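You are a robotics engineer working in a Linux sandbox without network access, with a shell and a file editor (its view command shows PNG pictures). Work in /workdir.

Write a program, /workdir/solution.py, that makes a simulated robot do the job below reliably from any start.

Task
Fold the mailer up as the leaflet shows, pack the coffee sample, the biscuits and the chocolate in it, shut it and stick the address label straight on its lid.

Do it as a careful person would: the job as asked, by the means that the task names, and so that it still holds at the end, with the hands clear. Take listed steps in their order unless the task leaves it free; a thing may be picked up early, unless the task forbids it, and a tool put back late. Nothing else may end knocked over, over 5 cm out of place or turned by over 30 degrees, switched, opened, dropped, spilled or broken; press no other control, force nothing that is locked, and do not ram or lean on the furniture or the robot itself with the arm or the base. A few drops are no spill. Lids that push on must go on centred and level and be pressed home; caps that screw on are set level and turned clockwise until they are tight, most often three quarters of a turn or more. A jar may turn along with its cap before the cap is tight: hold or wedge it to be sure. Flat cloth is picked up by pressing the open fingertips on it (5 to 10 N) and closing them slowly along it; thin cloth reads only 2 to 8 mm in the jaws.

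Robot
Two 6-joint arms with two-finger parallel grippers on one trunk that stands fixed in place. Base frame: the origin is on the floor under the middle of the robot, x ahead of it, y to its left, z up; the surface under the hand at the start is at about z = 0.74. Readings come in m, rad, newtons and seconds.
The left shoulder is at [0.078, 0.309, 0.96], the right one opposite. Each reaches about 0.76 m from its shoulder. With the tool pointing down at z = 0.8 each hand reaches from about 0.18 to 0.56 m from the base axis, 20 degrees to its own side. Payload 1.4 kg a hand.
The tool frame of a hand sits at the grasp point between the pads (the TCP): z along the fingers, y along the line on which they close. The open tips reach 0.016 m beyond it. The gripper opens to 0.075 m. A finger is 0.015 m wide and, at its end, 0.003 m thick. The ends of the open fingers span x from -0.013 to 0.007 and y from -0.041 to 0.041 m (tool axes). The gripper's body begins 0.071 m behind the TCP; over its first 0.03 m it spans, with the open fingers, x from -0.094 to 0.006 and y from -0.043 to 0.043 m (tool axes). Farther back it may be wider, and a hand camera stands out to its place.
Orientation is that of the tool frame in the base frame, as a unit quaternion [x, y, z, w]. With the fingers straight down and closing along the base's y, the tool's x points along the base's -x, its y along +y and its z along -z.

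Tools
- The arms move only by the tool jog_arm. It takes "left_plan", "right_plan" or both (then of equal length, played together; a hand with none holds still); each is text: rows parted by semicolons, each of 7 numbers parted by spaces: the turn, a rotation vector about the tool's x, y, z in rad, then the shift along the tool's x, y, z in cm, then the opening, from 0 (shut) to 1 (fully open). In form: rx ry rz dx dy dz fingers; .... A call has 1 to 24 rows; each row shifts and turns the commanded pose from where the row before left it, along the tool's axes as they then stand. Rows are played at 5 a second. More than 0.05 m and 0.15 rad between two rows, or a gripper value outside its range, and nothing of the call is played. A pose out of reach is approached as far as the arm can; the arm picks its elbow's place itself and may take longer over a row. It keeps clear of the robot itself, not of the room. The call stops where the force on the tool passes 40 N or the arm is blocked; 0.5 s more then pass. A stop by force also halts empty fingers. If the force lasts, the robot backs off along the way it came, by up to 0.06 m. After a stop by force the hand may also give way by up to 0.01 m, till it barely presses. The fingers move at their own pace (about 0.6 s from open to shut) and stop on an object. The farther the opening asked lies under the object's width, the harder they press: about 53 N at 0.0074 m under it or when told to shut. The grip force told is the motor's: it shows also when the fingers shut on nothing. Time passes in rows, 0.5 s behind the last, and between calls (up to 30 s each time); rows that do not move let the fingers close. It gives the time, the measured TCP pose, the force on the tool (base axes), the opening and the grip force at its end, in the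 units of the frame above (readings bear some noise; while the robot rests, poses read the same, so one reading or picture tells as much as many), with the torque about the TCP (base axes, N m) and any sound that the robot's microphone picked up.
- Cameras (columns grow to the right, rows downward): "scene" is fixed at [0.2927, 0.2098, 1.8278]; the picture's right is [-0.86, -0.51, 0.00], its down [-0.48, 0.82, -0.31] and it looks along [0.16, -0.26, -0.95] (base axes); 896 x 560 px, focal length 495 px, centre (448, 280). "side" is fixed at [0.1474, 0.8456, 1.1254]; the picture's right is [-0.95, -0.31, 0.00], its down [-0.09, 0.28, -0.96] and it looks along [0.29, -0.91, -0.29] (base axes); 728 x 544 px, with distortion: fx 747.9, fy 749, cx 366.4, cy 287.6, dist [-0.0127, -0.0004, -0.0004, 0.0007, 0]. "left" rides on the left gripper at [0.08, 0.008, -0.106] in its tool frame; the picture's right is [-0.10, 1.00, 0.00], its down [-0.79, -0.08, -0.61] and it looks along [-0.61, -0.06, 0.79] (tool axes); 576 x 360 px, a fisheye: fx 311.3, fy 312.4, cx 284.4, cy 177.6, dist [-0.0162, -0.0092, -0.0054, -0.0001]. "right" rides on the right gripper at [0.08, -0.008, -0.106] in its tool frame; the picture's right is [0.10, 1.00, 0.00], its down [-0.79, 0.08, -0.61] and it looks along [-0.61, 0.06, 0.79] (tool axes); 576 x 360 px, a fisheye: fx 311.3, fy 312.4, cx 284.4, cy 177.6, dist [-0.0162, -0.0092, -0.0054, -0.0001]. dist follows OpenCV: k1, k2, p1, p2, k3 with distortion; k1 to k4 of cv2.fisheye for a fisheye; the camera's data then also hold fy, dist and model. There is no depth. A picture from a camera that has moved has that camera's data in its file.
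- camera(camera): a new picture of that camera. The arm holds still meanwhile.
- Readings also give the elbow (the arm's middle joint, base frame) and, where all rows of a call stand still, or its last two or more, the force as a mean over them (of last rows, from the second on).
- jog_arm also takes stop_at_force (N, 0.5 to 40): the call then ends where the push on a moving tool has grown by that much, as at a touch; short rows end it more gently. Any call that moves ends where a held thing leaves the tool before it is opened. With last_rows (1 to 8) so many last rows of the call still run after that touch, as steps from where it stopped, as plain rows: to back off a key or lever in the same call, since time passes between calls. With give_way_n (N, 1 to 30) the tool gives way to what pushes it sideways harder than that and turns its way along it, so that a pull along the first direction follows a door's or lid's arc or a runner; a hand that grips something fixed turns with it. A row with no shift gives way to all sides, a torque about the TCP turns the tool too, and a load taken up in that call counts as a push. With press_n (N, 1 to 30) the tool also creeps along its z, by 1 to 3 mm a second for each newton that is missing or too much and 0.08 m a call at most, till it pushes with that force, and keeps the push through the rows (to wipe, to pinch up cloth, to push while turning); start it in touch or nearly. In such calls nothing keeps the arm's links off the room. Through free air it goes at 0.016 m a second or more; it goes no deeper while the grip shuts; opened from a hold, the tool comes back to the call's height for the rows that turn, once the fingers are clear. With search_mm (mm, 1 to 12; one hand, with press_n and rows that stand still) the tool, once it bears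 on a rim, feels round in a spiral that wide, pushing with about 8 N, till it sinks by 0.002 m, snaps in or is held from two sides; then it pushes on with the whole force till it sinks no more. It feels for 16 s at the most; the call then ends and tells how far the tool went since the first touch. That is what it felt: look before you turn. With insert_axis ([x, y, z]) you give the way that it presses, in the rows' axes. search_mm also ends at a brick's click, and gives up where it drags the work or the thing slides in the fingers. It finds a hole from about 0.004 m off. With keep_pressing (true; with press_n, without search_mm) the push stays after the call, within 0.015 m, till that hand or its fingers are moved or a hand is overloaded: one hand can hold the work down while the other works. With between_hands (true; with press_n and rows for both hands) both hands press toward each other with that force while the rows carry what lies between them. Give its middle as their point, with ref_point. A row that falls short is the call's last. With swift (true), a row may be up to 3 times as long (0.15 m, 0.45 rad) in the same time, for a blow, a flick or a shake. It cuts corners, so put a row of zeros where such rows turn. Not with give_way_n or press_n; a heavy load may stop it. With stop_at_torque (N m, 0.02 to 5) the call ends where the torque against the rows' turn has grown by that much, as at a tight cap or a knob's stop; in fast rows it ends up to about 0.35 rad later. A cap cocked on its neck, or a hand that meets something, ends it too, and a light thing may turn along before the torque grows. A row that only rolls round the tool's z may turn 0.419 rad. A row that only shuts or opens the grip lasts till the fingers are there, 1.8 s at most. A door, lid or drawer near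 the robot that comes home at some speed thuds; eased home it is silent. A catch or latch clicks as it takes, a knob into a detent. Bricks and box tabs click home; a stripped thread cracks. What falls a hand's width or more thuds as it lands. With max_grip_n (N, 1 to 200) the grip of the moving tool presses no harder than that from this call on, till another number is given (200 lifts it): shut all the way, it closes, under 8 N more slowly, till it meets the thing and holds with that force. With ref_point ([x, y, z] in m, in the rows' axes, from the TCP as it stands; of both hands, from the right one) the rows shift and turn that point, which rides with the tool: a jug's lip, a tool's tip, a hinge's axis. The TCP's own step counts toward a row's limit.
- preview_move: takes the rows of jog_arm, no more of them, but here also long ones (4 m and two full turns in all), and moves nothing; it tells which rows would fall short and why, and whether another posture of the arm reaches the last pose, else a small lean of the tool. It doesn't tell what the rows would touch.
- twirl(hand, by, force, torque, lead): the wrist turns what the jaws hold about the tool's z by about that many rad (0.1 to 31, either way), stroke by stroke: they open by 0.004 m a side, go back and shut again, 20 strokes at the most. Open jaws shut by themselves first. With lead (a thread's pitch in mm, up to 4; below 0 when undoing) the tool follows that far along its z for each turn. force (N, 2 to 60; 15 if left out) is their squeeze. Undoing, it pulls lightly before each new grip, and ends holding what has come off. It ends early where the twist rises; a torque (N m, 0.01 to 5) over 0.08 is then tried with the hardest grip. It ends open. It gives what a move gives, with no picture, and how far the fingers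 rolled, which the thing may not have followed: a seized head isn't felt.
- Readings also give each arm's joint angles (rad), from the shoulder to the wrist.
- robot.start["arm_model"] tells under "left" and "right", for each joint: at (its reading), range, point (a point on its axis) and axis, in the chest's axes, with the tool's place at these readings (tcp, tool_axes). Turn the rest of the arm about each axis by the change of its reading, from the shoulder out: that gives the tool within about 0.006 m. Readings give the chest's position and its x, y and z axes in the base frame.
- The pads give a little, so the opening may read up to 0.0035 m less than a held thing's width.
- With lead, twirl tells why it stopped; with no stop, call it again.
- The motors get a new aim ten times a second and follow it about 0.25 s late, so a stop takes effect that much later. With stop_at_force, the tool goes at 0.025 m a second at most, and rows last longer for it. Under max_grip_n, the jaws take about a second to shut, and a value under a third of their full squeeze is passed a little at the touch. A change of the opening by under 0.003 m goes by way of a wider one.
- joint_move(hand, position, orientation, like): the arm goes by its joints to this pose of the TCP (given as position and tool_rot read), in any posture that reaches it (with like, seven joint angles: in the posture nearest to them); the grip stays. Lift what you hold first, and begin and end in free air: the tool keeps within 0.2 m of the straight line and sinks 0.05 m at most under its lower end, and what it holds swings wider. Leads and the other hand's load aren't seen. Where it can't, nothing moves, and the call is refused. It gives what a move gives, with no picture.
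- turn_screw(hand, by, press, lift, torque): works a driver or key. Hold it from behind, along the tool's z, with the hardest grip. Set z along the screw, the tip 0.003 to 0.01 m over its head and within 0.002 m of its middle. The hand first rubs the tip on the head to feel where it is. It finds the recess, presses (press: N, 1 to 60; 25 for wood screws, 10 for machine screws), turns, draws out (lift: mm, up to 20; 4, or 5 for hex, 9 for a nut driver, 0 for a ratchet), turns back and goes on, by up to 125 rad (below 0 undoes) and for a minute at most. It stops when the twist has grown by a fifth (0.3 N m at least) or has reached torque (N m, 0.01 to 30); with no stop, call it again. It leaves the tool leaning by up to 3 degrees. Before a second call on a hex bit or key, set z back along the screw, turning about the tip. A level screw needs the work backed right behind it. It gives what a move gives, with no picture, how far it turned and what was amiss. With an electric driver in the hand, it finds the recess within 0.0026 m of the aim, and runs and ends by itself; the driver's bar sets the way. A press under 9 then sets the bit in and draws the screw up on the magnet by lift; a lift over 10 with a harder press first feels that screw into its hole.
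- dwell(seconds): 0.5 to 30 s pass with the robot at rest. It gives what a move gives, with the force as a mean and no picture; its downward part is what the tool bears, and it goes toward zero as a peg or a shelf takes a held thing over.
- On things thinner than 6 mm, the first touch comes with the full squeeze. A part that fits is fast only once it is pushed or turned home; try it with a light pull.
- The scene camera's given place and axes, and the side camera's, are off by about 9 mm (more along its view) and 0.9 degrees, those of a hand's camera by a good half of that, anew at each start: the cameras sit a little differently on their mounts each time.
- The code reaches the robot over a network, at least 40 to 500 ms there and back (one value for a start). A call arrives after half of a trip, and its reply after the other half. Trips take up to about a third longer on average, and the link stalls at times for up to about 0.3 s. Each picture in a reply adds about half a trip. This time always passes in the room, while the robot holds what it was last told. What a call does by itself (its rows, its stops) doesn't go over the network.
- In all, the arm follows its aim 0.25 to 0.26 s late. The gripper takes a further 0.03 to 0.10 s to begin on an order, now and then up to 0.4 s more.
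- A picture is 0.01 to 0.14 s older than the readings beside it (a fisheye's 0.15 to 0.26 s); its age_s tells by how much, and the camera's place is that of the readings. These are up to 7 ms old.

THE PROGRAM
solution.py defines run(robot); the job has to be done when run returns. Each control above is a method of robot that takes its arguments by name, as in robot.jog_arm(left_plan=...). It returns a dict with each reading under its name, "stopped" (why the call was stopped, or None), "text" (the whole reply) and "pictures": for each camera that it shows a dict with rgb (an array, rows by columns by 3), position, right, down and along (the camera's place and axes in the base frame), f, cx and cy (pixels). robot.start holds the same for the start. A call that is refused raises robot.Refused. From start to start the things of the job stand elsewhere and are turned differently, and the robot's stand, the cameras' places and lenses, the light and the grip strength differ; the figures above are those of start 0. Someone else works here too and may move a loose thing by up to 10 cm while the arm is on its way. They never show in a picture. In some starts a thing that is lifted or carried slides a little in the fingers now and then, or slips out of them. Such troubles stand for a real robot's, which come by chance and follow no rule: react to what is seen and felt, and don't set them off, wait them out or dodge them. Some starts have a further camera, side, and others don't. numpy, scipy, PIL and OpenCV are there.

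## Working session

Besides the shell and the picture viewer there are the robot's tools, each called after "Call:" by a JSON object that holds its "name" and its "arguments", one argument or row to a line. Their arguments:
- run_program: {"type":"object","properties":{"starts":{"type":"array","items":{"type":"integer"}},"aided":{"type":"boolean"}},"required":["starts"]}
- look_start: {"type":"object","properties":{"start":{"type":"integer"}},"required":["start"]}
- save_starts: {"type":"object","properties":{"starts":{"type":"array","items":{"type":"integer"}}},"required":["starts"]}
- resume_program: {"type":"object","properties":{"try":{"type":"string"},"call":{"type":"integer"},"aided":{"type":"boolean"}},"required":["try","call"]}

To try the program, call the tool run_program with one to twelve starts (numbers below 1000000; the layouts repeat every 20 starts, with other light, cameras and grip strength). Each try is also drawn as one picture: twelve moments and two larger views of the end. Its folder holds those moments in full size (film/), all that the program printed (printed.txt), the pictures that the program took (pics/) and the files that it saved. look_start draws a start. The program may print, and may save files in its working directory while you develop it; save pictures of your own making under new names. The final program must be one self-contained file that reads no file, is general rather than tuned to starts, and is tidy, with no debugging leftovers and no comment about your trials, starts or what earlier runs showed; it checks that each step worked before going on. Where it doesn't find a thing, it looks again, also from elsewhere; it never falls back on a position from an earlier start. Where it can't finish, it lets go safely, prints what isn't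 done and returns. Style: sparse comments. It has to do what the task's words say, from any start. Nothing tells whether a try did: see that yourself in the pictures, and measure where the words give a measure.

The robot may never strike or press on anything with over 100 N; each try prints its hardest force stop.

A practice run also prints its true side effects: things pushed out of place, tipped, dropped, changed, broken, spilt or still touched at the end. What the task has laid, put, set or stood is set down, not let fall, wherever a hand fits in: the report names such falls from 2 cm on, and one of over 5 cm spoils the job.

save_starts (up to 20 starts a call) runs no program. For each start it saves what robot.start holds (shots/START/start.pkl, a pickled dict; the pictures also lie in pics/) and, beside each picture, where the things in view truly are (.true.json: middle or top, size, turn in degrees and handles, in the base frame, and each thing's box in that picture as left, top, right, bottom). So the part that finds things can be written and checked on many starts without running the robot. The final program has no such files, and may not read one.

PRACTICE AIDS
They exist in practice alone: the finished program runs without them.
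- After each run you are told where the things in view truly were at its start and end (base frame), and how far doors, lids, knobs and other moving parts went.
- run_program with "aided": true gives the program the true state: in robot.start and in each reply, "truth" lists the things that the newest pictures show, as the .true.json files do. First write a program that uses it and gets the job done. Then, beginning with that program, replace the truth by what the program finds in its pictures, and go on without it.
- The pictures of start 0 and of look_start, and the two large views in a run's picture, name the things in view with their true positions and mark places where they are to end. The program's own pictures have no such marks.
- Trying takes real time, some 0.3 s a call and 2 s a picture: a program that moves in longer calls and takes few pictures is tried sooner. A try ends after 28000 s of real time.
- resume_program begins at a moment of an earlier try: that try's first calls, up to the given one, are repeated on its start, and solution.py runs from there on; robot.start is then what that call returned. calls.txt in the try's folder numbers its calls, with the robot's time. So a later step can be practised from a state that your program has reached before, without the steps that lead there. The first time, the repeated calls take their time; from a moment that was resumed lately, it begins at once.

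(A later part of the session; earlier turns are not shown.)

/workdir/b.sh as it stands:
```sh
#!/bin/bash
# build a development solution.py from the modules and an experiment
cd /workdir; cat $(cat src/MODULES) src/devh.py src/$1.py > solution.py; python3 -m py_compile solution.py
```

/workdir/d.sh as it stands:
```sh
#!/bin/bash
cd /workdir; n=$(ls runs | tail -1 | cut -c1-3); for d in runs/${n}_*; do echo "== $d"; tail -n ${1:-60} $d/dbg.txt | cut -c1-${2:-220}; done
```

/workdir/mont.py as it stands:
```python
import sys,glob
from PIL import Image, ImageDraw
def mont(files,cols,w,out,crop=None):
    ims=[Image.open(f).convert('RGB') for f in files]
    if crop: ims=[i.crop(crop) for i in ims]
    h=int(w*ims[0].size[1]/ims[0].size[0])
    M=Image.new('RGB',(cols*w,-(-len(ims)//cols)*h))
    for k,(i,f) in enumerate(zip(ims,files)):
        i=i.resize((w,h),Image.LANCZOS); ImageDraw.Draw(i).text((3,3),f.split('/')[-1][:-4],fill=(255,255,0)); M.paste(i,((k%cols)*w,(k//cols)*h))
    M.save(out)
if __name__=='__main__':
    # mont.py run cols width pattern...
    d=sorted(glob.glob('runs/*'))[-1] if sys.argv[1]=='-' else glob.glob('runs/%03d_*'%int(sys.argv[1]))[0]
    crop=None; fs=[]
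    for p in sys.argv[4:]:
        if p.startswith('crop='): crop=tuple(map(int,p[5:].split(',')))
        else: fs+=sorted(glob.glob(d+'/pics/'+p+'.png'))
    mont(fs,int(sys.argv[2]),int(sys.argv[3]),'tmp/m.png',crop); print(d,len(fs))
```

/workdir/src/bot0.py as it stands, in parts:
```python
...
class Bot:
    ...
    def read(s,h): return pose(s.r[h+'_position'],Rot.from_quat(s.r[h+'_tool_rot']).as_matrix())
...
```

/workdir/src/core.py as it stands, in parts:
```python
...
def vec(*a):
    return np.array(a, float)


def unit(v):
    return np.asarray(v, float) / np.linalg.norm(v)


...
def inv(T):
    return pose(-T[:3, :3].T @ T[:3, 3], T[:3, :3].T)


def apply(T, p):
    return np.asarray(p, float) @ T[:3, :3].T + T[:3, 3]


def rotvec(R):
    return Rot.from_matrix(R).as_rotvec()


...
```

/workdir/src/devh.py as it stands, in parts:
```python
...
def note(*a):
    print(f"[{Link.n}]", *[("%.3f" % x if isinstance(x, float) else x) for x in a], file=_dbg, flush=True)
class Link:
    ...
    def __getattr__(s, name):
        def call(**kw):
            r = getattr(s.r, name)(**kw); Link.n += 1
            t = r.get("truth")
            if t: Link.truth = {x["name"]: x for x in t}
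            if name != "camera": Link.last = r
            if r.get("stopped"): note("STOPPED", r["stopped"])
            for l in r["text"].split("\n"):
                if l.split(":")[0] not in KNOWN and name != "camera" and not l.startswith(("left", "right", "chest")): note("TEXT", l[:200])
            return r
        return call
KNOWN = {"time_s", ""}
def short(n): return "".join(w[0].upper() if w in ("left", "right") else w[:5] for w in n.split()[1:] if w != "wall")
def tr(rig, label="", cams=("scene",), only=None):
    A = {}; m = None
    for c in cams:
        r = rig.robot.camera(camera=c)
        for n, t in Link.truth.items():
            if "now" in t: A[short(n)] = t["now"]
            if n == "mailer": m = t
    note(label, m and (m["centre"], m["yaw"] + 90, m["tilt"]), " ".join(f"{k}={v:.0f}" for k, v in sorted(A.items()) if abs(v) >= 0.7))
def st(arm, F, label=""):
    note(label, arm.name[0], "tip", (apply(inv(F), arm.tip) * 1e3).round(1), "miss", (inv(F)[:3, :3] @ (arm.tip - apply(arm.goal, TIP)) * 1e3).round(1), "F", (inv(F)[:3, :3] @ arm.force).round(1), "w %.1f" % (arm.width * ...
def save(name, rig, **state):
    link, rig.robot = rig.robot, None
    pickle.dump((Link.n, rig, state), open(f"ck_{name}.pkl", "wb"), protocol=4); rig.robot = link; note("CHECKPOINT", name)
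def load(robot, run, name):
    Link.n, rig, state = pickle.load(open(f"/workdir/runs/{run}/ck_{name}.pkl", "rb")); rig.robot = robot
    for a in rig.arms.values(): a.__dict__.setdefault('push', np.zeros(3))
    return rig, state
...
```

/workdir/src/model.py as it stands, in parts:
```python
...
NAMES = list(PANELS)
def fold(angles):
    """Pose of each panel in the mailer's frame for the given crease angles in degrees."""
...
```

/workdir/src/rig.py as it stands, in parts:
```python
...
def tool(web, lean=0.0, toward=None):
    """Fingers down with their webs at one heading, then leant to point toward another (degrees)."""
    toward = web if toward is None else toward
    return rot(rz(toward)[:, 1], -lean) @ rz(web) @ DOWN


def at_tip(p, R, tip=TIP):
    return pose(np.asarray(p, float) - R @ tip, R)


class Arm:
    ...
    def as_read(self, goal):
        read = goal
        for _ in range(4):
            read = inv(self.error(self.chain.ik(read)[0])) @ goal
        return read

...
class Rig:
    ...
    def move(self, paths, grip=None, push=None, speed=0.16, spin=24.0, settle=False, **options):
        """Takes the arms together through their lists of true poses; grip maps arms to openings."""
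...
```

```bash
cd /workdir; cat > src/x1.py <<'E'
def main(robot):
    rig,S=load(robot,'010_start17','hold'); F=S['F']; W=F[:3,:3]
    L,R=rig.left,rig.right
    g=.5; tip=vec(0.002,-g*0.0375,0.016)
    for lean in (5,15,25,35):
      for dn,f in ((3,2),(3,4),(7,2),(7,4),(7,7)):
        P=lambda v,z:F@at_tip((0,v,z),tool(0,lean,90),tip)
        t=lambda:(apply(inv(F)@R.pose,tip)*1e3).round(1)[1:]
        rig.move({R:P(-.246,0.015)},{R:g},settle=True)
        rig.move({R:P(-.246,0.0)},push={R:(0,0,-dn)},speed=0.03); a=t()
        rig.move({R:P(-.238,0)},push={R:W@(0,f+dn*.8,-dn)},speed=0.02); b=t()
        rig.move({R:P(-.238,0.002)},push={R:W@(0,f,0)},speed=0.02); c=t()
        rig.move({R:P(-.237,0.014)},push={R:W@(0,f,0.5)},speed=0.03); tr(rig,f'{lean} {dn} {f} {a} {b} {c} {t()}',('right',))
        rig.move({R:P(-.25,0.02)},speed=0.05)
        rig.move({R:[P(-.225,0.03),P(-.225,-.002),P(-.225,.02)]},speed=0.08)
E
./b.sh x1
```

```text
(no output)
```

Call:
{"name": "resume_program", "arguments": {
  "try": "010_start17",
  "call": 35,
  "aided": true
}}

```text
start 17: the program ran to its end; ended at 353 s after 228 calls; force stops 2, the hardest at 40 N; side effects: gift box is still touched; picture: runs/013_start17/film.png
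truly, at the start (base frame, m): mailer middle [0.341, -0.033, 0.741], turned -101.0 degrees; coffee sample middle [0.593, 0.288, 0.756], turned 88.0 degrees; mailer inside top [0.345, -0.034, 0.743], turned -101.0 degrees; biscuits middle [0.499, 0.302, 0.756], turned 79.0 degrees; chocolate middle [0.407, 0.305, 0.756], turned 87.0 degrees; address label middle [0.436, -0.362, 0.815], turned -101.0 degrees; mailer right outer wall middle [0.317, -0.16, 0.741], turned to -0.0 degrees (shut 90.0, open 0.0); mailer right wall top middle [0.309, -0.198, 0.741], turned to 0.0 degrees (shut 90.0, open 0.0); mailer right front ear middle [0.228, -0.13, 0.741], turned to -0.0 degrees (shut 90.0, open 0.0); mailer right back ear middle [0.41, -0.165, 0.741], turned to 0.0 degrees (shut 90.0, open 0.0); mailer front wall middle [0.249, -0.015, 0.741], turned to 0.0 degrees (shut 90.0, open 0.0); mailer back wall middle [0.434, -0.051, 0.741], turned to -0.0 degrees (shut 90.0, open 0.0); mailer right inner wall middle [0.302, -0.235, 0.741], turned to 0.0 degrees (shut 90.0, open 0.0); mailer right lid wing middle [0.504, -0.176, 0.741], turned to 0.0 degrees (shut 90.0, open 0.0); mailer left outer wall middle [0.366, 0.093, 0.741], turned to -0.0 degrees (shut 90.0, open 0.0); mailer lid middle [0.525, -0.069, 0.741], turned to -0.0 degrees (shut 90.0, open 0.0)
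truly, at the end (base frame, m): mailer middle [0.344, -0.022, 0.741], turned -101.0 degrees; coffee sample middle [0.593, 0.288, 0.756], turned 88.0 degrees; mailer inside top [0.348, -0.023, 0.743], turned -101.0 degrees; biscuits middle [0.499, 0.302, 0.756], turned 79.0 degrees; chocolate middle [0.407, 0.305, 0.756], turned 87.0 degrees; address label middle [0.436, -0.362, 0.815], turned -101.0 degrees; mailer right inner wall middle [0.303, -0.224, 0.742], turned to -0.0 degrees (shut 90.0, open 0.0); mailer right wall top middle [0.311, -0.187, 0.742], turned to -0.0 degrees (shut 90.0, open 0.0); mailer left outer wall middle [0.369, 0.104, 0.742], turned to 0.0 degrees (shut 90.0, open 0.0); mailer front wall middle [0.252, -0.004, 0.742], turned to 0.2 degrees (shut 90.0, open 0.0); mailer back wall middle [0.437, -0.041, 0.741], turned to -0.0 degrees (shut 90.0, open 0.0); mailer right outer wall middle [0.319, -0.149, 0.742], turned to 0.0 degrees (shut 90.0, open 0.0); mailer left front ear middle [0.276, 0.11, 0.742], turned to 0.0 degrees (shut 90.0, open 0.0); mailer left back ear middle [0.458, 0.074, 0.742], turned to 0.0 degrees (shut 90.0, open 0.0); mailer left wall top middle [0.377, 0.142, 0.742], turned to -0.0 degrees (shut 90.0, open 0.0); mailer right back ear middle [0.412, -0.155, 0.742], turned to 0.0 degrees (shut 90.0, open 0.0)
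truly, parts that move: mailer right outer wall turns from 90 (shut) to 0 (open) degrees: -0 at the start, -0 to 3.8 on the way, 0 at the end; mailer right wall top turns from 90 (shut) to 0 (open) degrees: 0 at the start, -0.1 to 2.5 on the way, -0 at the end; mailer right front ear turns from 90 (shut) to 0 (open) degrees: -0 at the start, -0 to -0 on the way, -0 at the end; mailer right back ear turns from 90 (shut) to 0 (open) degrees: 0 at the start, 0 to 0 on the way, 0 at the end; mailer front wall turns from 90 (shut) to 0 (open) degrees: 0 at the start, 0 to 0.2 on the way, 0.2 at the end; mailer back wall turns from 90 (shut) to 0 (open) degrees: -0 at the start, -0 to -0 on the way, -0 at the end; mailer right inner wall turns from 90 (shut) to 0 (open) degrees: 0 at the start, 0 to 2.3 on the way, -0 at the end; mailer right lid wing turns from 90 (shut) to 0 (open) degrees: 0 at the start, 0 to 0 on the way, 0 at the end
```

```bash
cd /workdir; ./d.sh
```

```text
== runs/013_start17
[45] 5 3 2 [-245.6   -0.4] [-235.    -0.1] [-236.     1.9] [-235.2   14.5] ([0.341, -0.033, 0.741], -11.0, 0) Rinner=2 Router=4 Rtop=2
[55] 5 3 4 [-247.2   -0.5] [-234.7   -0.2] [-235.3    1.5] [-234.8   14.2] ([0.341, -0.033, 0.741], -11.0, 0) Rinner=2 Router=4 Rtop=2
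[67] 5 7 2 [-247.9   -0.7] [-236.6   -0. ] [-236.1    1.8] [-232.8   15.3] ([0.341, -0.033, 0.741], -11.0, 0) Rinner=1 Rtop=1
[79] 5 7 4 [-249.8   -0.9] [-234.    -0.1] [-235.2    2.7] [-234.7   14.7] ([0.341, -0.033, 0.741], -11.0, 0) Rinner=2 Router=4 Rtop=2
[91] 5 7 7 [-249.4   -1. ] [-233.     0.2] [-234.3    2. ] [-233.6   13.7] ([0.341, -0.033, 0.741], -11.0, 0) Rinner=2 Router=3 Rtop=2
[103] 15 3 2 [-248.     0.2] [-244.2    0.4] [-235.1    4. ] [-231.2   15.8] ([0.341, -0.033, 0.741], -11.0, 0) 
[115] 15 3 4 [-247.4   -0.1] [-244.4    0.5] [-234.9    2.6] [-224.7   16.1] ([0.341, -0.033, 0.741], -11.0, 0) 
[127] 15 7 2 [-249.    -0.3] [-245.2    0.3] [-235.6    3.4] [-231.7   16.7] ([0.341, -0.033, 0.741], -11.0, 0) 
[135] 15 7 4 [-250.4   -0.3] [-245.1    0.2] [-235.1    3.1] [-224.8   16.4] ([0.341, -0.033, 0.741], -11.0, 0) 
[147] 15 7 7 [-251.1   -0.4] [-232.3    0.9] [-233.2    2.2] [-218.1   17.9] ([0.342, -0.032, 0.741], -11.0, 0) Rinner=1 Rtop=1
[156] 25 3 2 [-247.7    0.5] [-233.9    1.1] [-234.4    2.2] [-232.1   15.7] ([0.342, -0.032, 0.741], -11.0, 0) 
[168] 25 3 4 [-246.8    0.5] [-232.7    3. ] [-233.     4.1] [-226.6   18.4] ([0.342, -0.032, 0.741], -11.0, 0) 
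[179] 25 7 2 [-251.1   -0.1] [-247.5    0.9] [-238.2    3.9] [-234.2   15.2] ([0.342, -0.032, 0.741], -11.0, 0) 
[189] 25 7 4 [-249.9    0. ] [-232.1    1.6] [-232.9    2.4] [-226.1   17.6] ([0.342, -0.031, 0.741], -11.0, 0) Rtop=1
[201] 25 7 7 [-250.3   -0.1] [-229.8    3.1] [-230.7    4. ] [-217.1   19.6] ([0.342, -0.03, 0.741], -11.0, 0) 
[213] 35 3 2 [-248.9    1.1] [-232.3    2.1] [-232.8    3.2] [-231.1   15.4] ([0.342, -0.031, 0.741], -11.0, 0) 
[225] 35 3 4 [-247.1    1.3] [-231.2    2.4] [-231.4    3.4] [-226.1   17.5] ([0.342, -0.03, 0.741], -11.0, 0) 
[234] STOPPED stopped in row 3 (right hand): the force on the tool passed its limit at 40 N (the readings are from after the stop); the commanded pose is now the measured one
[234] TEXT stops so far: 1, the hardest at 40 N
[234] TEXT stopped in row 3 (right hand): the force on the tool passed its limit at 40 N (the readings are from after the stop); the commanded pose is now the measured one
[235] TEXT stops so far: 1, the hardest at 40 N
[236] TEXT stops so far: 1, the hardest at 40 N
[237] 35 7 2 [-250.6    0.3] [-240.3    2.4] [-239.6    1.8] [-230.5   17.2] ([0.342, -0.031, 0.741], -11.0, 0) 
[238] TEXT stops so far: 1, the hardest at 40 N
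[239] TEXT stops so far: 1, the hardest at 40 N
[240] TEXT stops so far: 1, the hardest at 40 N
[241] TEXT stops so far: 1, the hardest at 40 N
[242] TEXT stops so far: 1, the hardest at 40 N
[243] TEXT stops so far: 1, the hardest at 40 N
[244] TEXT stops so far: 1, the hardest at 40 N
[245] TEXT stops so far: 1, the hardest at 40 N
[246] STOPPED stopped in row 4 (right hand): the force on the tool passed its limit at 40 N (the readings are from after the stop); the commanded pose is now the measured one
[246] TEXT stops so far: 2, the hardest at 40 N
[246] TEXT stopped in row 4 (right hand): the force on the tool passed its limit at 40 N (the readings are from after the stop); the commanded pose is now the measured one
[247] TEXT stops so far: 2, the hardest at 40 N
[248] TEXT stops so far: 2, the hardest at 40 N
[249] 35 7 4 [-249.7    0.2] [-245.7    2.3] [-226.5    5.5] [-224.3   19.7] ([0.342, -0.031, 0.741], -11.0, 0) 
[250] TEXT stops so far: 2, the hardest at 40 N
[251] TEXT stops so far: 2, the hardest at 40 N
[252] TEXT stops so far: 2, the hardest at 40 N
[253] TEXT stops so far: 2, the hardest at 40 N
[254] TEXT stops so far: 2, the hardest at 40 N
[255] TEXT stops so far: 2, the hardest at 40 N
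[256] TEXT stops so far: 2, the hardest at 40 N
[257] TEXT stops so far: 2, the hardest at 40 N
[258] TEXT stops so far: 2, the hardest at 40 N
[259] TEXT stops so far: 2, the hardest at 40 N
[260] TEXT stops so far: 2, the hardest at 40 N
[261] 35 7 7 [-250.7    0.3] [-224.3    2.9] [-218.3    9.2] [-215.4   22.8] ([0.344, -0.022, 0.741], -11.0, 0) 
[262] TEXT stops so far: 2, the hardest at 40 N
[263] TEXT stops so far: 2, the hardest at 40 N
```

```bash
cd /workdir; python3 - <<'E'
s=open('src/devh.py').read()
s=s.replace('KNOWN = {"time_s", ""}','KNOWN = {"time_s", "", "stops so far"}').replace('not l.startswith(("left", "right", "chest"))','not l.startswith(("left", "right", "chest", "stopped"))')
s=s.replace('r["stopped"])','r["stopped"][:110])')
open('src/devh.py','w').write(s)
E
cat > src/x1.py <<'E'
def main(robot):
    rig,S=load(robot,'010_start17','hold'); F=S['F']; W=F[:3,:3]
    L,R=rig.left,rig.right
    g=.5; tip=vec(0.002,-g*0.0375,0.016)
    lean=3
    P=lambda v,z,l=lean:F@at_tip((0,v,z),tool(0,l,90),tip)
    t=lambda:(apply(inv(F)@R.pose,tip)*1e3).round(1)[1:]
    rig.move({R:P(-.246,0.015)},{R:g},settle=True)
    rig.move({R:P(-.246,0.0)},push={R:(0,0,-3)},speed=0.03); a=t()
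    rig.move({R:P(-.238,0)},push={R:W@(0,5.5,-3)},speed=0.02); b=t()
    rig.move({R:P(-.238,0.002)},push={R:W@(0,3,0)},speed=0.02); c=t()
    for th in (2,4,8,12,16,20,25,30):
        A={'right outer':th,'right top':th/2,'right inner':th/2}
        e=apply(fold(A)[NAMES.index('right inner')],(0,-.239,0))
        d=unit(vec(0,-.093,0)-e)
        rig.move({R:P(e[1],e[2])},push={R:W@(3*d)},speed=0.03); tr(rig,f'{th} {e[1:]} {t()}',('right','side'))
    save('side30',rig,F=F)
    rig.move({R:P(e[1]-.01,e[2]+.02)},speed=0.05)
    rig.move({R:P(e[1]-.05,e[2]+.02)},speed=0.05)
    tr(rig,'released',('right','side'))
    rig.robot.dwell(seconds=5)
    tr(rig,'5 s',('right',))
    rig.robot.dwell(seconds=20)
    tr(rig,'25 s',('right',))
    save('siderel',rig,F=F)
E
./b.sh x1
```

```text
(no output)
```

Call:
{"name": "resume_program", "arguments": {
  "try": "010_start17",
  "call": 35,
  "aided": true
}}

```text
start 17: the program ran to its end; ended at 134 s after 40 calls; force stops 0; side effects: gift box is still touched; picture: runs/014_start17/film.png
truly, at the start (base frame, m): mailer middle [0.341, -0.033, 0.741], turned -101.0 degrees; coffee sample middle [0.593, 0.288, 0.756], turned 88.0 degrees; mailer inside top [0.345, -0.034, 0.743], turned -101.0 degrees; biscuits middle [0.499, 0.302, 0.756], turned 79.0 degrees; chocolate middle [0.407, 0.305, 0.756], turned 87.0 degrees; address label middle [0.436, -0.362, 0.815], turned -101.0 degrees; mailer right outer wall middle [0.317, -0.16, 0.741], turned to -0.0 degrees (shut 90.0, open 0.0); mailer right wall top middle [0.309, -0.198, 0.741], turned to 0.0 degrees (shut 90.0, open 0.0); mailer right front ear middle [0.228, -0.13, 0.741], turned to -0.0 degrees (shut 90.0, open 0.0); mailer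 right back ear middle [0.41, -0.165, 0.741], turned to 0.0 degrees (shut 90.0, open 0.0); mailer front wall middle [0.249, -0.015, 0.741], turned to 0.0 degrees (shut 90.0, open 0.0); mailer back wall middle [0.434, -0.051, 0.741], turned to -0.0 degrees (shut 90.0, open 0.0); mailer right inner wall middle [0.302, -0.235, 0.741], turned to 0.0 degrees (shut 90.0, open 0.0); mailer right lid wing middle [0.504, -0.176, 0.741], turned to 0.0 degrees (shut 90.0, open 0.0); mailer left outer wall middle [0.366, 0.093, 0.741], turned to -0.0 degrees (shut 90.0, open 0.0); mailer lid middle [0.525, -0.069, 0.741], turned to -0.0 degrees (shut 90.0, open 0.0)
truly, at the end (base frame, m): mailer middle [0.341, -0.033, 0.741], turned -101.0 degrees; coffee sample middle [0.593, 0.288, 0.756], turned 88.0 degrees; mailer inside top [0.345, -0.034, 0.743], turned -101.0 degrees; biscuits middle [0.499, 0.302, 0.756], turned 79.0 degrees; chocolate middle [0.407, 0.305, 0.756], turned 87.0 degrees; address label middle [0.436, -0.362, 0.815], turned -101.0 degrees; mailer left outer wall middle [0.366, 0.093, 0.741], turned to 0.0 degrees (shut 90.0, open 0.0); mailer front wall middle [0.249, -0.015, 0.741], turned to 0.0 degrees (shut 90.0, open 0.0); mailer back wall middle [0.434, -0.051, 0.741], turned to 0.0 degrees (shut 90.0, open 0.0); mailer left front ear middle [0.272, 0.099, 0.742], turned to 0.0 degrees (shut 90.0, open 0.0); mailer left back ear middle [0.455, 0.063, 0.741], turned to 0.0 degrees (shut 90.0, open 0.0); mailer left wall top middle [0.373, 0.132, 0.742], turned to -0.0 degrees (shut 90.0, open 0.0); mailer right inner wall middle [0.302, -0.236, 0.742], turned to 0.4 degrees (shut 90.0, open 0.0); mailer right wall top middle [0.309, -0.198, 0.742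], turned to 0.2 degrees (shut 90.0, open 0.0); mailer left inner wall middle [0.381, 0.169, 0.742], turned to -0.0 degrees (shut 90.0, open 0.0); mailer right outer wall middle [0.317, -0.16, 0.742], turned to 0.0 degrees (shut 90.0, open 0.0)
truly, parts that move: mailer right outer wall turns from 90 (shut) to 0 (open) degrees: -0 at the start, -0 to 3.4 on the way, 0 at the end; mailer right wall top turns from 90 (shut) to 0 (open) degrees: 0 at the start, -0.1 to 2.2 on the way, 0.2 at the end; mailer right front ear turns from 90 (shut) to 0 (open) degrees: -0 at the start, -0 to -0 on the way, 0 at the end; mailer right back ear turns from 90 (shut) to 0 (open) degrees: 0 at the start, 0 to 0 on the way, 0 at the end; mailer front wall turns from 90 (shut) to 0 (open) degrees: 0 at the start, 0 to 0 on the way, 0 at the end; mailer back wall turns from 90 (shut) to 0 (open) degrees: -0 at the start, -0 to -0 on the way, 0 at the end; mailer right inner wall turns from 90 (shut) to 0 (open) degrees: 0 at the start, 0 to 2 on the way, 0.4 at the end; mailer right lid wing turns from 90 (shut) to 0 (open) degrees: 0 at the start, 0 to 0 on the way, 0 at the end
```

```bash
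cd /workdir; ./d.sh
```

```text
== runs/014_start17
[46] 2 [-0.239  0.008] [-236.2    9.1] ([0.341, -0.033, 0.741], -11.0, 0) Rinner=1 Router=2 Rtop=1
[49] 4 [-0.238  0.015] [-235.1   14.9] ([0.341, -0.033, 0.741], -11.0, 0) Rinner=2 Router=3 Rtop=2
[52] 8 [-0.236  0.03 ] [-226.3   30.9] ([0.341, -0.033, 0.741], -11.0, 0) 
[55] 12 [-0.231  0.044] [-220.1   44.4] ([0.341, -0.033, 0.741], -11.0, 0) 
[58] 16 [-0.225  0.058] [-215.    57.6] ([0.341, -0.033, 0.741], -11.0, 0) 
[61] 20 [-0.218  0.071] [-206.8   70.5] ([0.341, -0.033, 0.741], -11.0, 0) 
[64] 25 [-0.207  0.086] [-196.3   85.8] ([0.341, -0.033, 0.741], -11.0, 0) 
[67] 30 [-0.194  0.099] [-184.2   97.6] ([0.341, -0.033, 0.741], -11.0, 0) 
[67] CHECKPOINT side30
[71] released ([0.341, -0.033, 0.741], -11.0, 0) 
[73] 5 s ([0.341, -0.033, 0.741], -11.0, 0) 
[75] 25 s ([0.341, -0.033, 0.741], -11.0, 0) 
[75] CHECKPOINT siderel
```

```bash
cd /workdir; ls runs/014_start17/pics | grep png | head -30 | tr '\n' ' '; python3 - <<'E'
import glob
from PIL import Image
fs=sorted(glob.glob('runs/014_start17/pics/*right.png'))[:4]
M=Image.new('RGB',(1152,720))
for k,f in enumerate(fs[1:4]):
    M.paste(Image.open(f),((k%2)*576,(k//2)*360))
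M.paste(Image.open(fs[2]).crop((200,120,296,180)).resize((576,360),Image.BICUBIC),(576,360))
M.save('tmp/m.png'); print(fs)
E
```

```text
060_right.png 061_side.png 063_right.png 064_side.png 067_right.png 068_side.png 070_right.png 071_side.png 073_right.png 074_side.png 077_right.png 078_side.png 080_right.png 081_side.png 083_right.png 084_side.png 088_right.png 089_side.png 092_right.png 095_right.png ['runs/014_start17/pics/060_right.png', 'runs/014_start17/pics/063_right.png', 'runs/014_start17/pics/067_right.png', 'runs/014_start17/pics/070_right.png']
```

View /workdir/tmp/m.png

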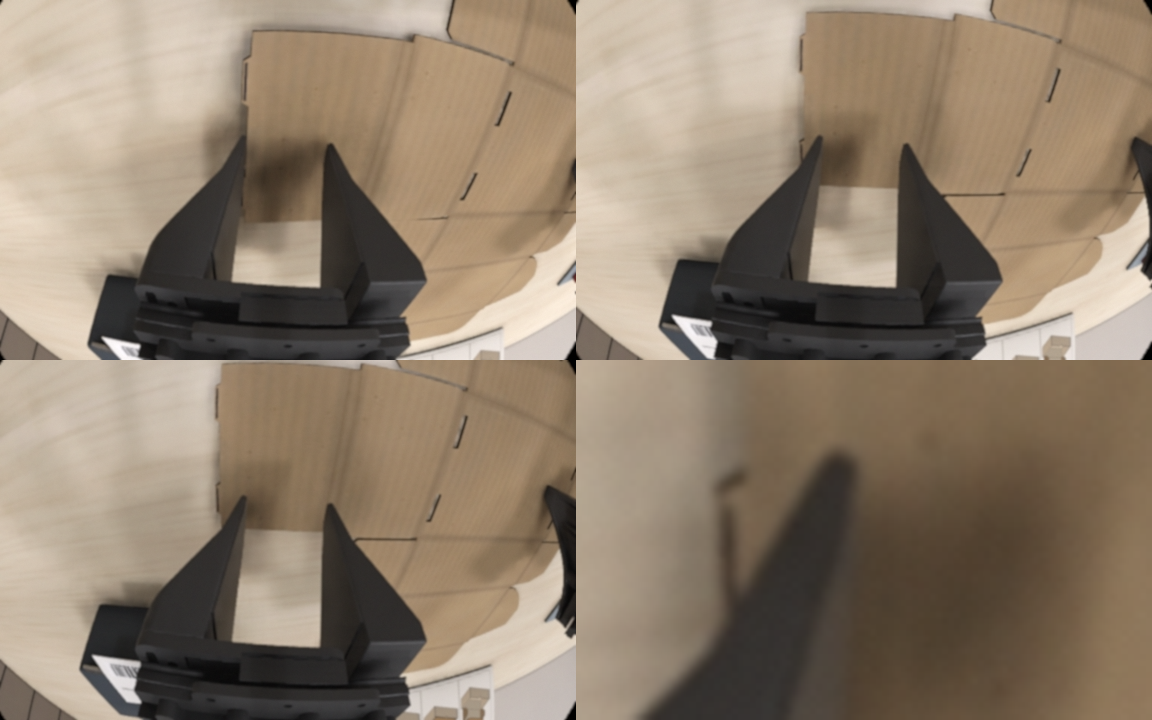

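```bash
cd /workdir; cat > src/x1.py <<'E'
def main(robot):
    rig,S=load(robot,'010_start17','hold'); F=S['F']; W=F[:3,:3]
    L,R=rig.left,rig.right
    g=1; tip=vec(0.002,-g*0.0375,0.016)
    for lean,f,top,sp in ((6,3,8,.05),(6,5,8,.05),(6,7,8,.05),(9,5,8,.05),(6,5,8,.12),(6,5,14,.08),(6,5,22,.08),(6,5,32,.08)):
        P=lambda v,z,l=lean:F@at_tip((0,v,z),tool(0,l,90),tip)
        t=lambda:(apply(inv(F)@R.pose,tip)*1e3).round(1)[1:]
        rig.move({R:[P(-.246,0.05),P(-.246,0.015)]},{R:g},settle=True)
        rig.move({R:P(-.246,0.0)},push={R:(0,0,-3)},speed=0.03); a=t()
        rig.move({R:P(-.238,0)},push={R:W@(0,f+2.5,-3)},speed=0.02); b=t()
        E=[apply(fold({'right outer':th,'right top':th*.65,'right inner':th*.6})[NAMES.index('right inner')],(0,-.239,0)) for th in np.linspace(0,top,4)[1:]]
        rig.move({R:[P(e[1],e[2]) for e in E]},push={R:W@(0,f,0)},speed=sp); tr(rig,f'{lean} {f} {top} {sp} {a} {b} {E[-1][1:]} {t()}',('right',))
        e=E[-1]
        rig.move({R:P(e[1]-.01,e[2]+.01)},speed=0.05)
        rig.move({R:P(-.26,e[2]+.01)})
        tr(rig,'   released',('right',))
        if Link.truth['mailer right outer wall']['now']>4: break
    save('siderel',rig,F=F)
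E
./b.sh x1
```

```text
(no output)
```

Call:
{"name": "resume_program", "arguments": {
  "try": "010_start17",
  "call": 35,
  "aided": true
}}

```text
start 17: the program ran to its end; ended at 181 s after 94 calls; force stops 0; side effects: gift box is still touched; picture: runs/015_start17/film.png
truly, at the start (base frame, m): mailer middle [0.341, -0.033, 0.741], turned -101.0 degrees; coffee sample middle [0.593, 0.288, 0.756], turned 88.0 degrees; mailer inside top [0.345, -0.034, 0.743], turned -101.0 degrees; biscuits middle [0.499, 0.302, 0.756], turned 79.0 degrees; chocolate middle [0.407, 0.305, 0.756], turned 87.0 degrees; address label middle [0.436, -0.362, 0.815], turned -101.0 degrees; mailer right outer wall middle [0.317, -0.16, 0.741], turned to -0.0 degrees (shut 90.0, open 0.0); mailer right wall top middle [0.309, -0.198, 0.741], turned to 0.0 degrees (shut 90.0, open 0.0); mailer right front ear middle [0.228, -0.13, 0.741], turned to -0.0 degrees (shut 90.0, open 0.0); mailer right back ear middle [0.41, -0.165, 0.741], turned to 0.0 degrees (shut 90.0, open 0.0); mailer front wall middle [0.249, -0.015, 0.741], turned to 0.0 degrees (shut 90.0, open 0.0); mailer back wall middle [0.434, -0.051, 0.741], turned to -0.0 degrees (shut 90.0, open 0.0); mailer right inner wall middle [0.302, -0.235, 0.741], turned to 0.0 degrees (shut 90.0, open 0.0); mailer right lid wing middle [0.504, -0.176, 0.741], turned to 0.0 degrees (shut 90.0, open 0.0); mailer left outer wall middle [0.366, 0.093, 0.741], turned to -0.0 degrees (shut 90.0, open 0.0); mailer lid middle [0.525, -0.069, 0.741], turned to -0.0 degrees (shut 90.0, open 0.0)
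truly, at the end (base frame, m): mailer middle [0.342, -0.032, 0.741], turned -101.0 degrees; coffee sample middle [0.593, 0.288, 0.756], turned 88.0 degrees; mailer inside top [0.346, -0.033, 0.743], turned -101.0 degrees; biscuits middle [0.499, 0.302, 0.756], turned 79.0 degrees; chocolate middle [0.407, 0.305, 0.756], turned 87.0 degrees; address label middle [0.436, -0.362, 0.815], turned -101.0 degrees; mailer left outer wall middle [0.366, 0.094, 0.742], turned to 0.0 degrees (shut 90.0, open 0.0); mailer front wall middle [0.249, -0.015, 0.742], turned to 0.1 degrees (shut 90.0, open 0.0); mailer back wall middle [0.435, -0.05, 0.741], turned to 0.0 degrees (shut 90.0, open 0.0); mailer left front ear middle [0.272, 0.099, 0.742], turned to 0.0 degrees (shut 90.0, open 0.0); mailer right inner wall middle [0.304, -0.232, 0.767], turned to -0.1 degrees (shut 90.0, open 0.0); mailer left back ear middle [0.455, 0.065, 0.742], turned to 0.0 degrees (shut 90.0, open 0.0); mailer left wall top middle [0.373, 0.133, 0.742], turned to -0.0 degrees (shut 90.0, open 0.0); mailer right wall top middle [0.311, -0.196, 0.755], turned to 7.7 degrees (shut 90.0, open 0.0); mailer left inner wall middle [0.38, 0.17, 0.742], turned to -0.0 degrees (shut 90.0, open 0.0); mailer right outer wall middle [0.318, -0.159, 0.748], turned to 10.2 degrees (shut 90.0, open 0.0)
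truly, parts that move: mailer right outer wall turns from 90 (shut) to 0 (open) degrees: -0 at the start, -0 to 37.1 on the way, 10.2 at the end; mailer right wall top turns from 90 (shut) to 0 (open) degrees: 0 at the start, -0.8 to 25.6 on the way, 7.7 at the end; mailer right front ear turns from 90 (shut) to 0 (open) degrees: -0 at the start, -0 to -0 on the way, 0 at the end; mailer right back ear turns from 90 (shut) to 0 (open) degrees: 0 at the start, 0 to 0 on the way, 0 at the end; mailer front wall turns from 90 (shut) to 0 (open) degrees: 0 at the start, 0 to 0.1 on the way, 0.1 at the end; mailer back wall turns from 90 (shut) to 0 (open) degrees: -0 at the start, -0 to -0 on the way, 0 at the end; mailer right inner wall turns from 90 (shut) to 0 (open) degrees: 0 at the start, -0.7 to 13.8 on the way, -0.1 at the end; mailer right lid wing turns from 90 (shut) to 0 (open) degrees: 0 at the start, 0 to 0 on the way, 0 at the end
```

```bash
cd /workdir; ./d.sh
```

```text
== runs/015_start17
[44] 6 3 8 0.05 [-248.8   -0.4] [-236.     0.3] [-0.235  0.032] [-225.2   32.6] ([0.341, -0.033, 0.741], -11.0, 0) Rinner=1 Rtop=1
[47]    released ([0.341, -0.033, 0.741], -11.0, 0) Rinner=1 Rtop=1
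[56] 6 5 8 0.05 [-248.5   -0.5] [-234.4    0. ] [-0.235  0.032] [-230.9   32.8] ([0.342, -0.033, 0.741], -11.0, 0) Rinner=6 Router=8 Rtop=7
[59]    released ([0.342, -0.033, 0.741], -11.0, 0) 
[68] 6 7 8 0.05 [-248.6   -0.3] [-234.2    0.2] [-0.235  0.032] [-230.3   33.2] ([0.342, -0.033, 0.741], -11.0, 0) Rinner=8 Router=5 Rtop=9
[71]    released ([0.342, -0.033, 0.741], -11.0, 0) 
[80] 9 5 8 0.05 [-248.1   -0.3] [-234.3   -0. ] [-0.235  0.032] [-230.9   33.5] ([0.342, -0.033, 0.741], -11.0, 0) Rinner=6 Router=7 Rtop=6
[83]    released ([0.342, -0.033, 0.741], -11.0, 0) 
[92] 6 5 8 0.12 [-247.6   -0.2] [-234.4    0.3] [-0.235  0.032] [-230.9   33. ] ([0.342, -0.033, 0.741], -11.0, 0) Rinner=6 Router=7 Rtop=7
[95]    released ([0.342, -0.033, 0.741], -11.0, 0) 
[103] 6 5 14 0.08 [-248.    -0.4] [-234.6   -0. ] [-0.226  0.055] [-211.2   57.5] ([0.342, -0.033, 0.741], -11.0, 0) Router=1 Rtop=-1
[106]    released ([0.342, -0.033, 0.741], -11.0, 0) Router=1 Rtop=-1
[115] 6 5 22 0.08 [-247.5   -0.3] [-234.2    0.2] [-0.209  0.082] [-188.8   83.1] ([0.342, -0.032, 0.741], -11.0, 0) 
[118]    released ([0.342, -0.032, 0.741], -11.0, 0) 
[126] 6 5 32 0.08 [-247.4   -0.2] [-233.9    0.1] [-0.179  0.108] [-168.9  110.9] ([0.342, -0.032, 0.741], -11.0, 0) Rinner=13 Router=37 Rtop=25
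[129]    released ([0.342, -0.032, 0.741], -11.0, 0) Router=10 Rtop=8
[129] CHECKPOINT siderel
```

```bash
cd /workdir; cat > src/x1.py <<'E'
def main(robot):
    rig,S=load(robot,'015_start17','siderel'); F=S['F']; W=F[:3,:3]
    L,R=rig.left,rig.right
    P=lambda v,z,l=50:F@at_tip((0,v,z),tool(0,l,90))
    rig.move({R:[P(-.27,0.06),P(-.26,0.008),P(-.2,.008),P(-.18,.03),P(-.16,.05)]},{R:0},speed=0.08)
    tr(rig,'under',('right','side'))
    A=lambda th,r=.06:(-.093-r*np.cos(np.radians(th))-.002*np.sin(np.radians(th)),r*np.sin(np.radians(th)))
    lo=35
    for top in (60,75,90,105,120,135):
        l=50 if top<=100 else 60
        rig.move({R:[P(*A(th),l) for th in np.arange(lo,top+1,5)]},speed=0.08); tr(rig,f'hold {top}',('right','side')); st(R,F)
        lo=top-60
        rig.move({R:[P(*A(th),l) for th in np.arange(top,max(lo,20)-1,-10)]+[P(-.2,.02)]},speed=0.08); tr(rig,f'   rel',('right','side'))
        lo=max(lo,20)
        if top==90:
            rig.robot.dwell(seconds=20); tr(rig,'   20 s',('right','side'))
            rig.move({R:[P(*A(th),l) for th in np.arange(lo,top+1,5)]},speed=0.08); tr(rig,f'hold {top}',('right','side'))
            rig.robot.dwell(seconds=20)
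            rig.move({R:[P(*A(th),l) for th in np.arange(top,max(lo,20)-1,-10)]+[P(-.2,.02)]},speed=0.08); tr(rig,f'   rel after 20 s hold',('right','side'))
    save('bent',rig,F=F)
E
./b.sh x1
```

```text
(no output)
```

Call:
{"name": "resume_program", "arguments": {
  "try": "015_start17",
  "call": 129,
  "aided": true
}}

```text
start 17: the program ran to its end; ended at 281 s after 49 calls; force stops 0; side effects: gift box is still touched; picture: runs/016_start17/film.png
truly, at the start (base frame, m): mailer middle [0.341, -0.033, 0.741], turned -101.0 degrees; coffee sample middle [0.593, 0.288, 0.756], turned 88.0 degrees; mailer inside top [0.345, -0.034, 0.743], turned -101.0 degrees; biscuits middle [0.499, 0.302, 0.756], turned 79.0 degrees; chocolate middle [0.407, 0.305, 0.756], turned 87.0 degrees; address label middle [0.436, -0.362, 0.815], turned -101.0 degrees; mailer right outer wall middle [0.317, -0.16, 0.741], turned to -0.0 degrees (shut 90.0, open 0.0); mailer right wall top middle [0.309, -0.198, 0.741], turned to 0.0 degrees (shut 90.0, open 0.0); mailer right front ear middle [0.228, -0.13, 0.741], turned to -0.0 degrees (shut 90.0, open 0.0); mailer right back ear middle [0.41, -0.165, 0.741], turned to 0.0 degrees (shut 90.0, open 0.0); mailer front wall middle [0.249, -0.015, 0.741], turned to 0.0 degrees (shut 90.0, open 0.0); mailer back wall middle [0.434, -0.051, 0.741], turned to -0.0 degrees (shut 90.0, open 0.0); mailer right inner wall middle [0.302, -0.235, 0.741], turned to 0.0 degrees (shut 90.0, open 0.0); mailer right lid wing middle [0.504, -0.176, 0.741], turned to 0.0 degrees (shut 90.0, open 0.0); mailer left outer wall middle [0.366, 0.093, 0.741], turned to -0.0 degrees (shut 90.0, open 0.0); mailer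 lid middle [0.525, -0.069, 0.741], turned to -0.0 degrees (shut 90.0, open 0.0)
truly, at the end (base frame, m): mailer middle [0.342, -0.033, 0.741], turned -101.0 degrees; coffee sample middle [0.593, 0.288, 0.756], turned 88.0 degrees; mailer inside top [0.346, -0.033, 0.743], turned -101.0 degrees; biscuits middle [0.499, 0.302, 0.756], turned 79.0 degrees; chocolate middle [0.407, 0.305, 0.756], turned 87.0 degrees; address label middle [0.436, -0.362, 0.815], turned -101.0 degrees; mailer left outer wall middle [0.366, 0.094, 0.742], turned to 0.0 degrees (shut 90.0, open 0.0); mailer front wall middle [0.249, -0.015, 0.742], turned to 0.1 degrees (shut 90.0, open 0.0); mailer back wall middle [0.435, -0.05, 0.741], turned to 0.0 degrees (shut 90.0, open 0.0); mailer left front ear middle [0.272, 0.099, 0.742], turned to 0.0 degrees (shut 90.0, open 0.0); mailer left back ear middle [0.455, 0.065, 0.742], turned to 0.0 degrees (shut 90.0, open 0.0); mailer left wall top middle [0.373, 0.132, 0.742], turned to -0.0 degrees (shut 90.0, open 0.0); mailer left inner wall middle [0.38, 0.17, 0.742], turned to -0.0 degrees (shut 90.0, open 0.0); mailer right outer wall middle [0.318, -0.159, 0.742], turned to 1.0 degrees (shut 90.0, open 0.0); mailer right front ear middle [0.229, -0.13, 0.742], turned to -0.0 degrees (shut 90.0, open 0.0); mailer right back ear middle [0.412, -0.164, 0.742], turned to 0.0 degrees (shut 90.0, open 0.0)
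truly, parts that move: mailer right outer wall turns from 90 (shut) to 0 (open) degrees: -0 at the start, -0 to 6.9 on the way, 1 at the end; mailer right wall top turns from 90 (shut) to 0 (open) degrees: 0 at the start, -1.1 to 8.7 on the way, -1 at the end; mailer right front ear turns from 90 (shut) to 0 (open) degrees: -0 at the start, -0 to -0 on the way, -0 at the end; mailer right back ear turns from 90 (shut) to 0 (open) degrees: 0 at the start, 0 to 0 on the way, 0 at the end; mailer front wall turns from 90 (shut) to 0 (open) degrees: 0 at the start, 0 to 0.1 on the way, 0.1 at the end; mailer back wall turns from 90 (shut) to 0 (open) degrees: -0 at the start, -0 to -0 on the way, 0 at the end; mailer right inner wall turns from 90 (shut) to 0 (open) degrees: 0 at the start, -1.1 to 8.3 on the way, -1 at the end; mailer right lid wing turns from 90 (shut) to 0 (open) degrees: 0 at the start, 0 to 0 on the way, 0 at the end
```

```bash
cd /workdir; ./d.sh
```

```text
== runs/016_start17
[132] under ([0.342, -0.032, 0.741], -11.0, 0) Rinner=-1 Router=1 Rtop=-1
[135] hold 60 ([0.342, -0.032, 0.741], -11.0, 0) Rinner=-1 Router=1 Rtop=-1
[135]  r tip [  -3.4 -264.4   44.1] miss [  -3.4 -139.7   -7.9] F [-1.7  0.9  0.9] w 0.0
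[138]    rel ([0.342, -0.032, 0.741], -11.0, 0) Rinner=-1 Router=1 Rtop=-1
[141] hold 75 ([0.342, -0.032, 0.741], -11.0, 0) Rinner=-1 Router=1 Rtop=-1
[141]  r tip [  -5.7 -173.    83. ] miss [ -5.7 -62.6  25.1] F [ 2.5 -0.9 -2.4] w 0.0
[144]    rel ([0.342, -0.032, 0.741], -11.0, 0) Rinner=-1 Router=1 Rtop=-1
[147] hold 90 ([0.342, -0.032, 0.741], -11.0, 0) Rinner=-1 Router=1 Rtop=-1
[147]  r tip [  -4.1 -156.5   85.9] miss [ -4.1 -61.5  25.9] F [ 2.6 -1.8 -0.7] w 0.0
[150]    rel ([0.342, -0.032, 0.741], -11.0, 0) Rinner=-1 Router=1 Rtop=-1
[153]    20 s ([0.342, -0.032, 0.741], -11.0, 0) Rinner=-1 Router=1 Rtop=-1
[156] hold 90 ([0.342, -0.032, 0.741], -11.0, 0) Rinner=-1 Router=1 Rtop=-1
[160]    rel after 20 s hold ([0.342, -0.032, 0.741], -11.0, 0) Rinner=-1 Router=1 Rtop=-1
[163] hold 105 ([0.342, -0.032, 0.741], -11.0, 0) Rinner=-1 Router=1 Rtop=-1
[163]  r tip [  -2.2 -258.8   43.9] miss [  -2.2 -179.4  -14.1] F [-1.2  0.4  1.6] w 0.0
[166]    rel ([0.342, -0.032, 0.741], -11.0, 0) Router=1
[169] hold 120 ([0.342, -0.032, 0.741], -11.0, 0) Rinner=-1 Router=1 Rtop=-1
[169]  r tip [  -7.1 -259.    42.8] miss [  -7.1 -194.3   -9.1] F [ 1.1 -2.  -1.4] w 0.0
[172]    rel ([0.342, -0.032, 0.741], -11.0, 0) Router=1
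[175] hold 135 ([0.342, -0.032, 0.741], -11.0, 0) Rinner=-1 Router=1 Rtop=-1
[175]  r tip [  -6.1 -259.1   43.8] miss [  -6.1 -207.1    1.4] F [-1.5 -0.3  0.6] w 0.0
[178]    rel ([0.342, -0.033, 0.741], -11.0, 0) Router=1
[178] CHECKPOINT bent
```

```bash
cd /workdir; sed -n '128,140p' runs/016_start17/calls.txt | cut -c1-260; python3 mont.py - 3 400 '*side' >/dev/null; python3 - <<'E'
import glob
from PIL import Image
fs=sorted(glob.glob('/workdir/runs/016_start17/pics/*side.png'))
print(fs[:4])
M=Image.new('RGB',(1200,450))
for k,f in enumerate(fs[:2]): M.paste(Image.open(f).resize((600,450)),(k*600,0))
M.save('/workdir/tmp/m.png')
E
```

```text
128 178.6 s jog_arm
129 178.7 s camera
130 182.1 s jog_arm
131 182.3 s camera
132 182.7 s camera
133 183.9 s jog_arm
134 184.2 s camera
135 184.6 s camera
136 186.0 s jog_arm
137 186.2 s camera
138 186.7 s camera
139 190.7 s jog_arm
140 191.0 s camera
['/workdir/runs/016_start17/pics/161_side.png', '/workdir/runs/016_start17/pics/164_side.png', '/workdir/runs/016_start17/pics/167_side.png', '/workdir/runs/016_start17/pics/171_side.png']
```

View /workdir/tmp/m.png

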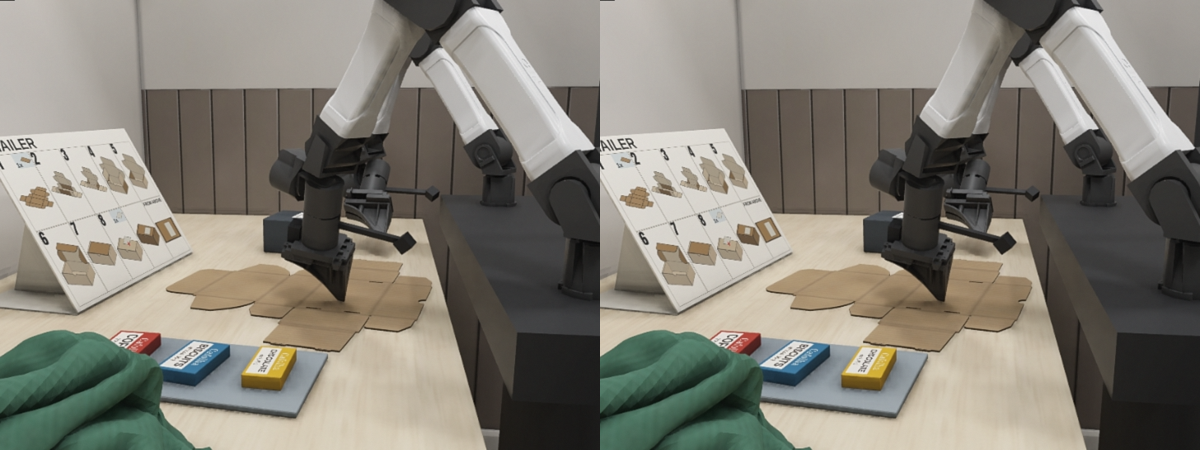

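```bash
cd /workdir; cat >> src/devh.py <<'E'
def preview(rig, paths):
    kw = {}
    for a, Ts in paths.items():
        cur, rows = a.sent, []
        for T in Ts:
            T = a.as_read(T); s = inv(cur) @ T; cur = T
            rows.append(" ".join("%.5f" % x for x in [*rotvec(s[:3, :3]), *s[:3, 3] * 100, a.grip]))
        kw[a.name + "_plan"] = ";".join(rows)
    return rig.robot.r.preview_move(**kw)
E
cat > src/x1.py <<'E'
def main(robot):
    rig,S=load(robot,'010_start17','hold'); F=S['F']; W=F[:3,:3]
    L,R=rig.left,rig.right
    P=lambda v,z,l=50:F@at_tip((0,v,z),tool(0,l,90))
    r=preview(rig,{R:[P(-.26,.08,6),P(-.27,0.06),P(-.26,0.008),P(-.2,.008),P(-.18,.03),P(-.16,.05)]})
    note(r.keys()); note(r['text'])
    r=preview(rig,{R:[P(-.16,.06,20),P(-.1,0.06,20),P(-.06,0.06,20),P(-.03,.06,20),P(0,.06,20)]})
    note(r['text'])
    r=preview(rig,{R:[F@at_tip((u,-.1,.01),tool(0,10,0)) for u in (0,-.04,-.06,-.08,-.1,-.12)]})
    note(r['text'])
E
./b.sh x1
```

```text
(no output)
```

Call:
{"name": "resume_program", "arguments": {
  "try": "010_start17",
  "call": 35
}}

```text
start 17: the program ran to its end; ended at 76 s after 3 calls; force stops 0; side effects: gift box is still touched; picture: runs/017_start17/film.png
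truly, at the start (base frame, m): mailer middle [0.341, -0.033, 0.741], turned -101.0 degrees; coffee sample middle [0.593, 0.288, 0.756], turned 88.0 degrees; mailer inside top [0.345, -0.034, 0.743], turned -101.0 degrees; biscuits middle [0.499, 0.302, 0.756], turned 79.0 degrees; chocolate middle [0.407, 0.305, 0.756], turned 87.0 degrees; address label middle [0.436, -0.362, 0.815], turned -101.0 degrees; mailer right outer wall middle [0.317, -0.16, 0.741], turned to -0.0 degrees (shut 90.0, open 0.0); mailer right wall top middle [0.309, -0.198, 0.741], turned to 0.0 degrees (shut 90.0, open 0.0); mailer right front ear middle [0.228, -0.13, 0.741], turned to -0.0 degrees (shut 90.0, open 0.0); mailer right back ear middle [0.41, -0.165, 0.741], turned to 0.0 degrees (shut 90.0, open 0.0); mailer front wall middle [0.249, -0.015, 0.741], turned to 0.0 degrees (shut 90.0, open 0.0); mailer back wall middle [0.434, -0.051, 0.741], turned to -0.0 degrees (shut 90.0, open 0.0); mailer right inner wall middle [0.302, -0.235, 0.741], turned to 0.0 degrees (shut 90.0, open 0.0); mailer right lid wing middle [0.504, -0.176, 0.741], turned to 0.0 degrees (shut 90.0, open 0.0); mailer left outer wall middle [0.366, 0.093, 0.741], turned to -0.0 degrees (shut 90.0, open 0.0); mailer lid middle [0.525, -0.069, 0.741], turned to -0.0 degrees (shut 90.0, open 0.0)
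truly, at the end (base frame, m): mailer middle [0.341, -0.033, 0.741], turned -101.0 degrees; coffee sample middle [0.593, 0.288, 0.756], turned 88.0 degrees; mailer inside top [0.345, -0.034, 0.743], turned -101.0 degrees; biscuits middle [0.499, 0.302, 0.756], turned 79.0 degrees; chocolate middle [0.407, 0.305, 0.756], turned 87.0 degrees; address label middle [0.436, -0.362, 0.815], turned -101.0 degrees; mailer left outer wall middle [0.366, 0.093, 0.741], turned to 0.0 degrees (shut 90.0, open 0.0); mailer front wall middle [0.249, -0.015, 0.741], turned to 0.0 degrees (shut 90.0, open 0.0); mailer back wall middle [0.434, -0.051, 0.741], turned to 0.0 degrees (shut 90.0, open 0.0); mailer left front ear middle [0.272, 0.099, 0.741], turned to 0.0 degrees (shut 90.0, open 0.0); mailer left back ear middle [0.455, 0.063, 0.741], turned to 0.0 degrees (shut 90.0, open 0.0); mailer left wall top middle [0.373, 0.132, 0.742], turned to -0.0 degrees (shut 90.0, open 0.0); mailer left inner wall middle [0.381, 0.169, 0.742], turned to -0.0 degrees (shut 90.0, open 0.0); mailer right outer wall middle [0.317, -0.16, 0.742], turned to 0.0 degrees (shut 90.0, open 0.0); mailer right front ear middle [0.228, -0.13, 0.742], turned to 0.0 degrees (shut 90.0, open 0.0); mailer right back ear middle [0.41, -0.165, 0.742], turned to 0.0 degrees (shut 90.0, open 0.0)
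truly, parts that move: mailer right outer wall turns from 90 (shut) to 0 (open) degrees: -0 at the start, -0 to -0 on the way, 0 at the end; mailer right wall top turns from 90 (shut) to 0 (open) degrees: 0 at the start, 0 to 0 on the way, 0 at the end; mailer right front ear turns from 90 (shut) to 0 (open) degrees: -0 at the start, -0 to -0 on the way, 0 at the end; mailer right back ear turns from 90 (shut) to 0 (open) degrees: 0 at the start, 0 to 0 on the way, 0 at the end; mailer front wall turns from 90 (shut) to 0 (open) degrees: 0 at the start, 0 to 0 on the way, 0 at the end; mailer back wall turns from 90 (shut) to 0 (open) degrees: -0 at the start, -0 to -0 on the way, 0 at the end; mailer right inner wall turns from 90 (shut) to 0 (open) degrees: 0 at the start, 0 to 0 on the way, 0 at the end; mailer right lid wing turns from 90 (shut) to 0 (open) degrees: 0 at the start, 0 to 0 on the way, 0 at the end
```

```bash
cd /workdir; ./d.sh 60 900
```

```text
== runs/017_start17
[35] dict_keys(['stopped', 'text', 'every row is in reach', 'pictures'])
[35] every row is in reach
[35] every row is in reach
[35] right hand would fall short: row 3, 4, 5, 6 (row 3: the arm would meet the robot's body; short by 0.019 m and 0.0 rad; no clear posture reaches the last pose from here; it does with the tool turned by [-0.122, 0.227, -0.017] rad about the base axes)
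```

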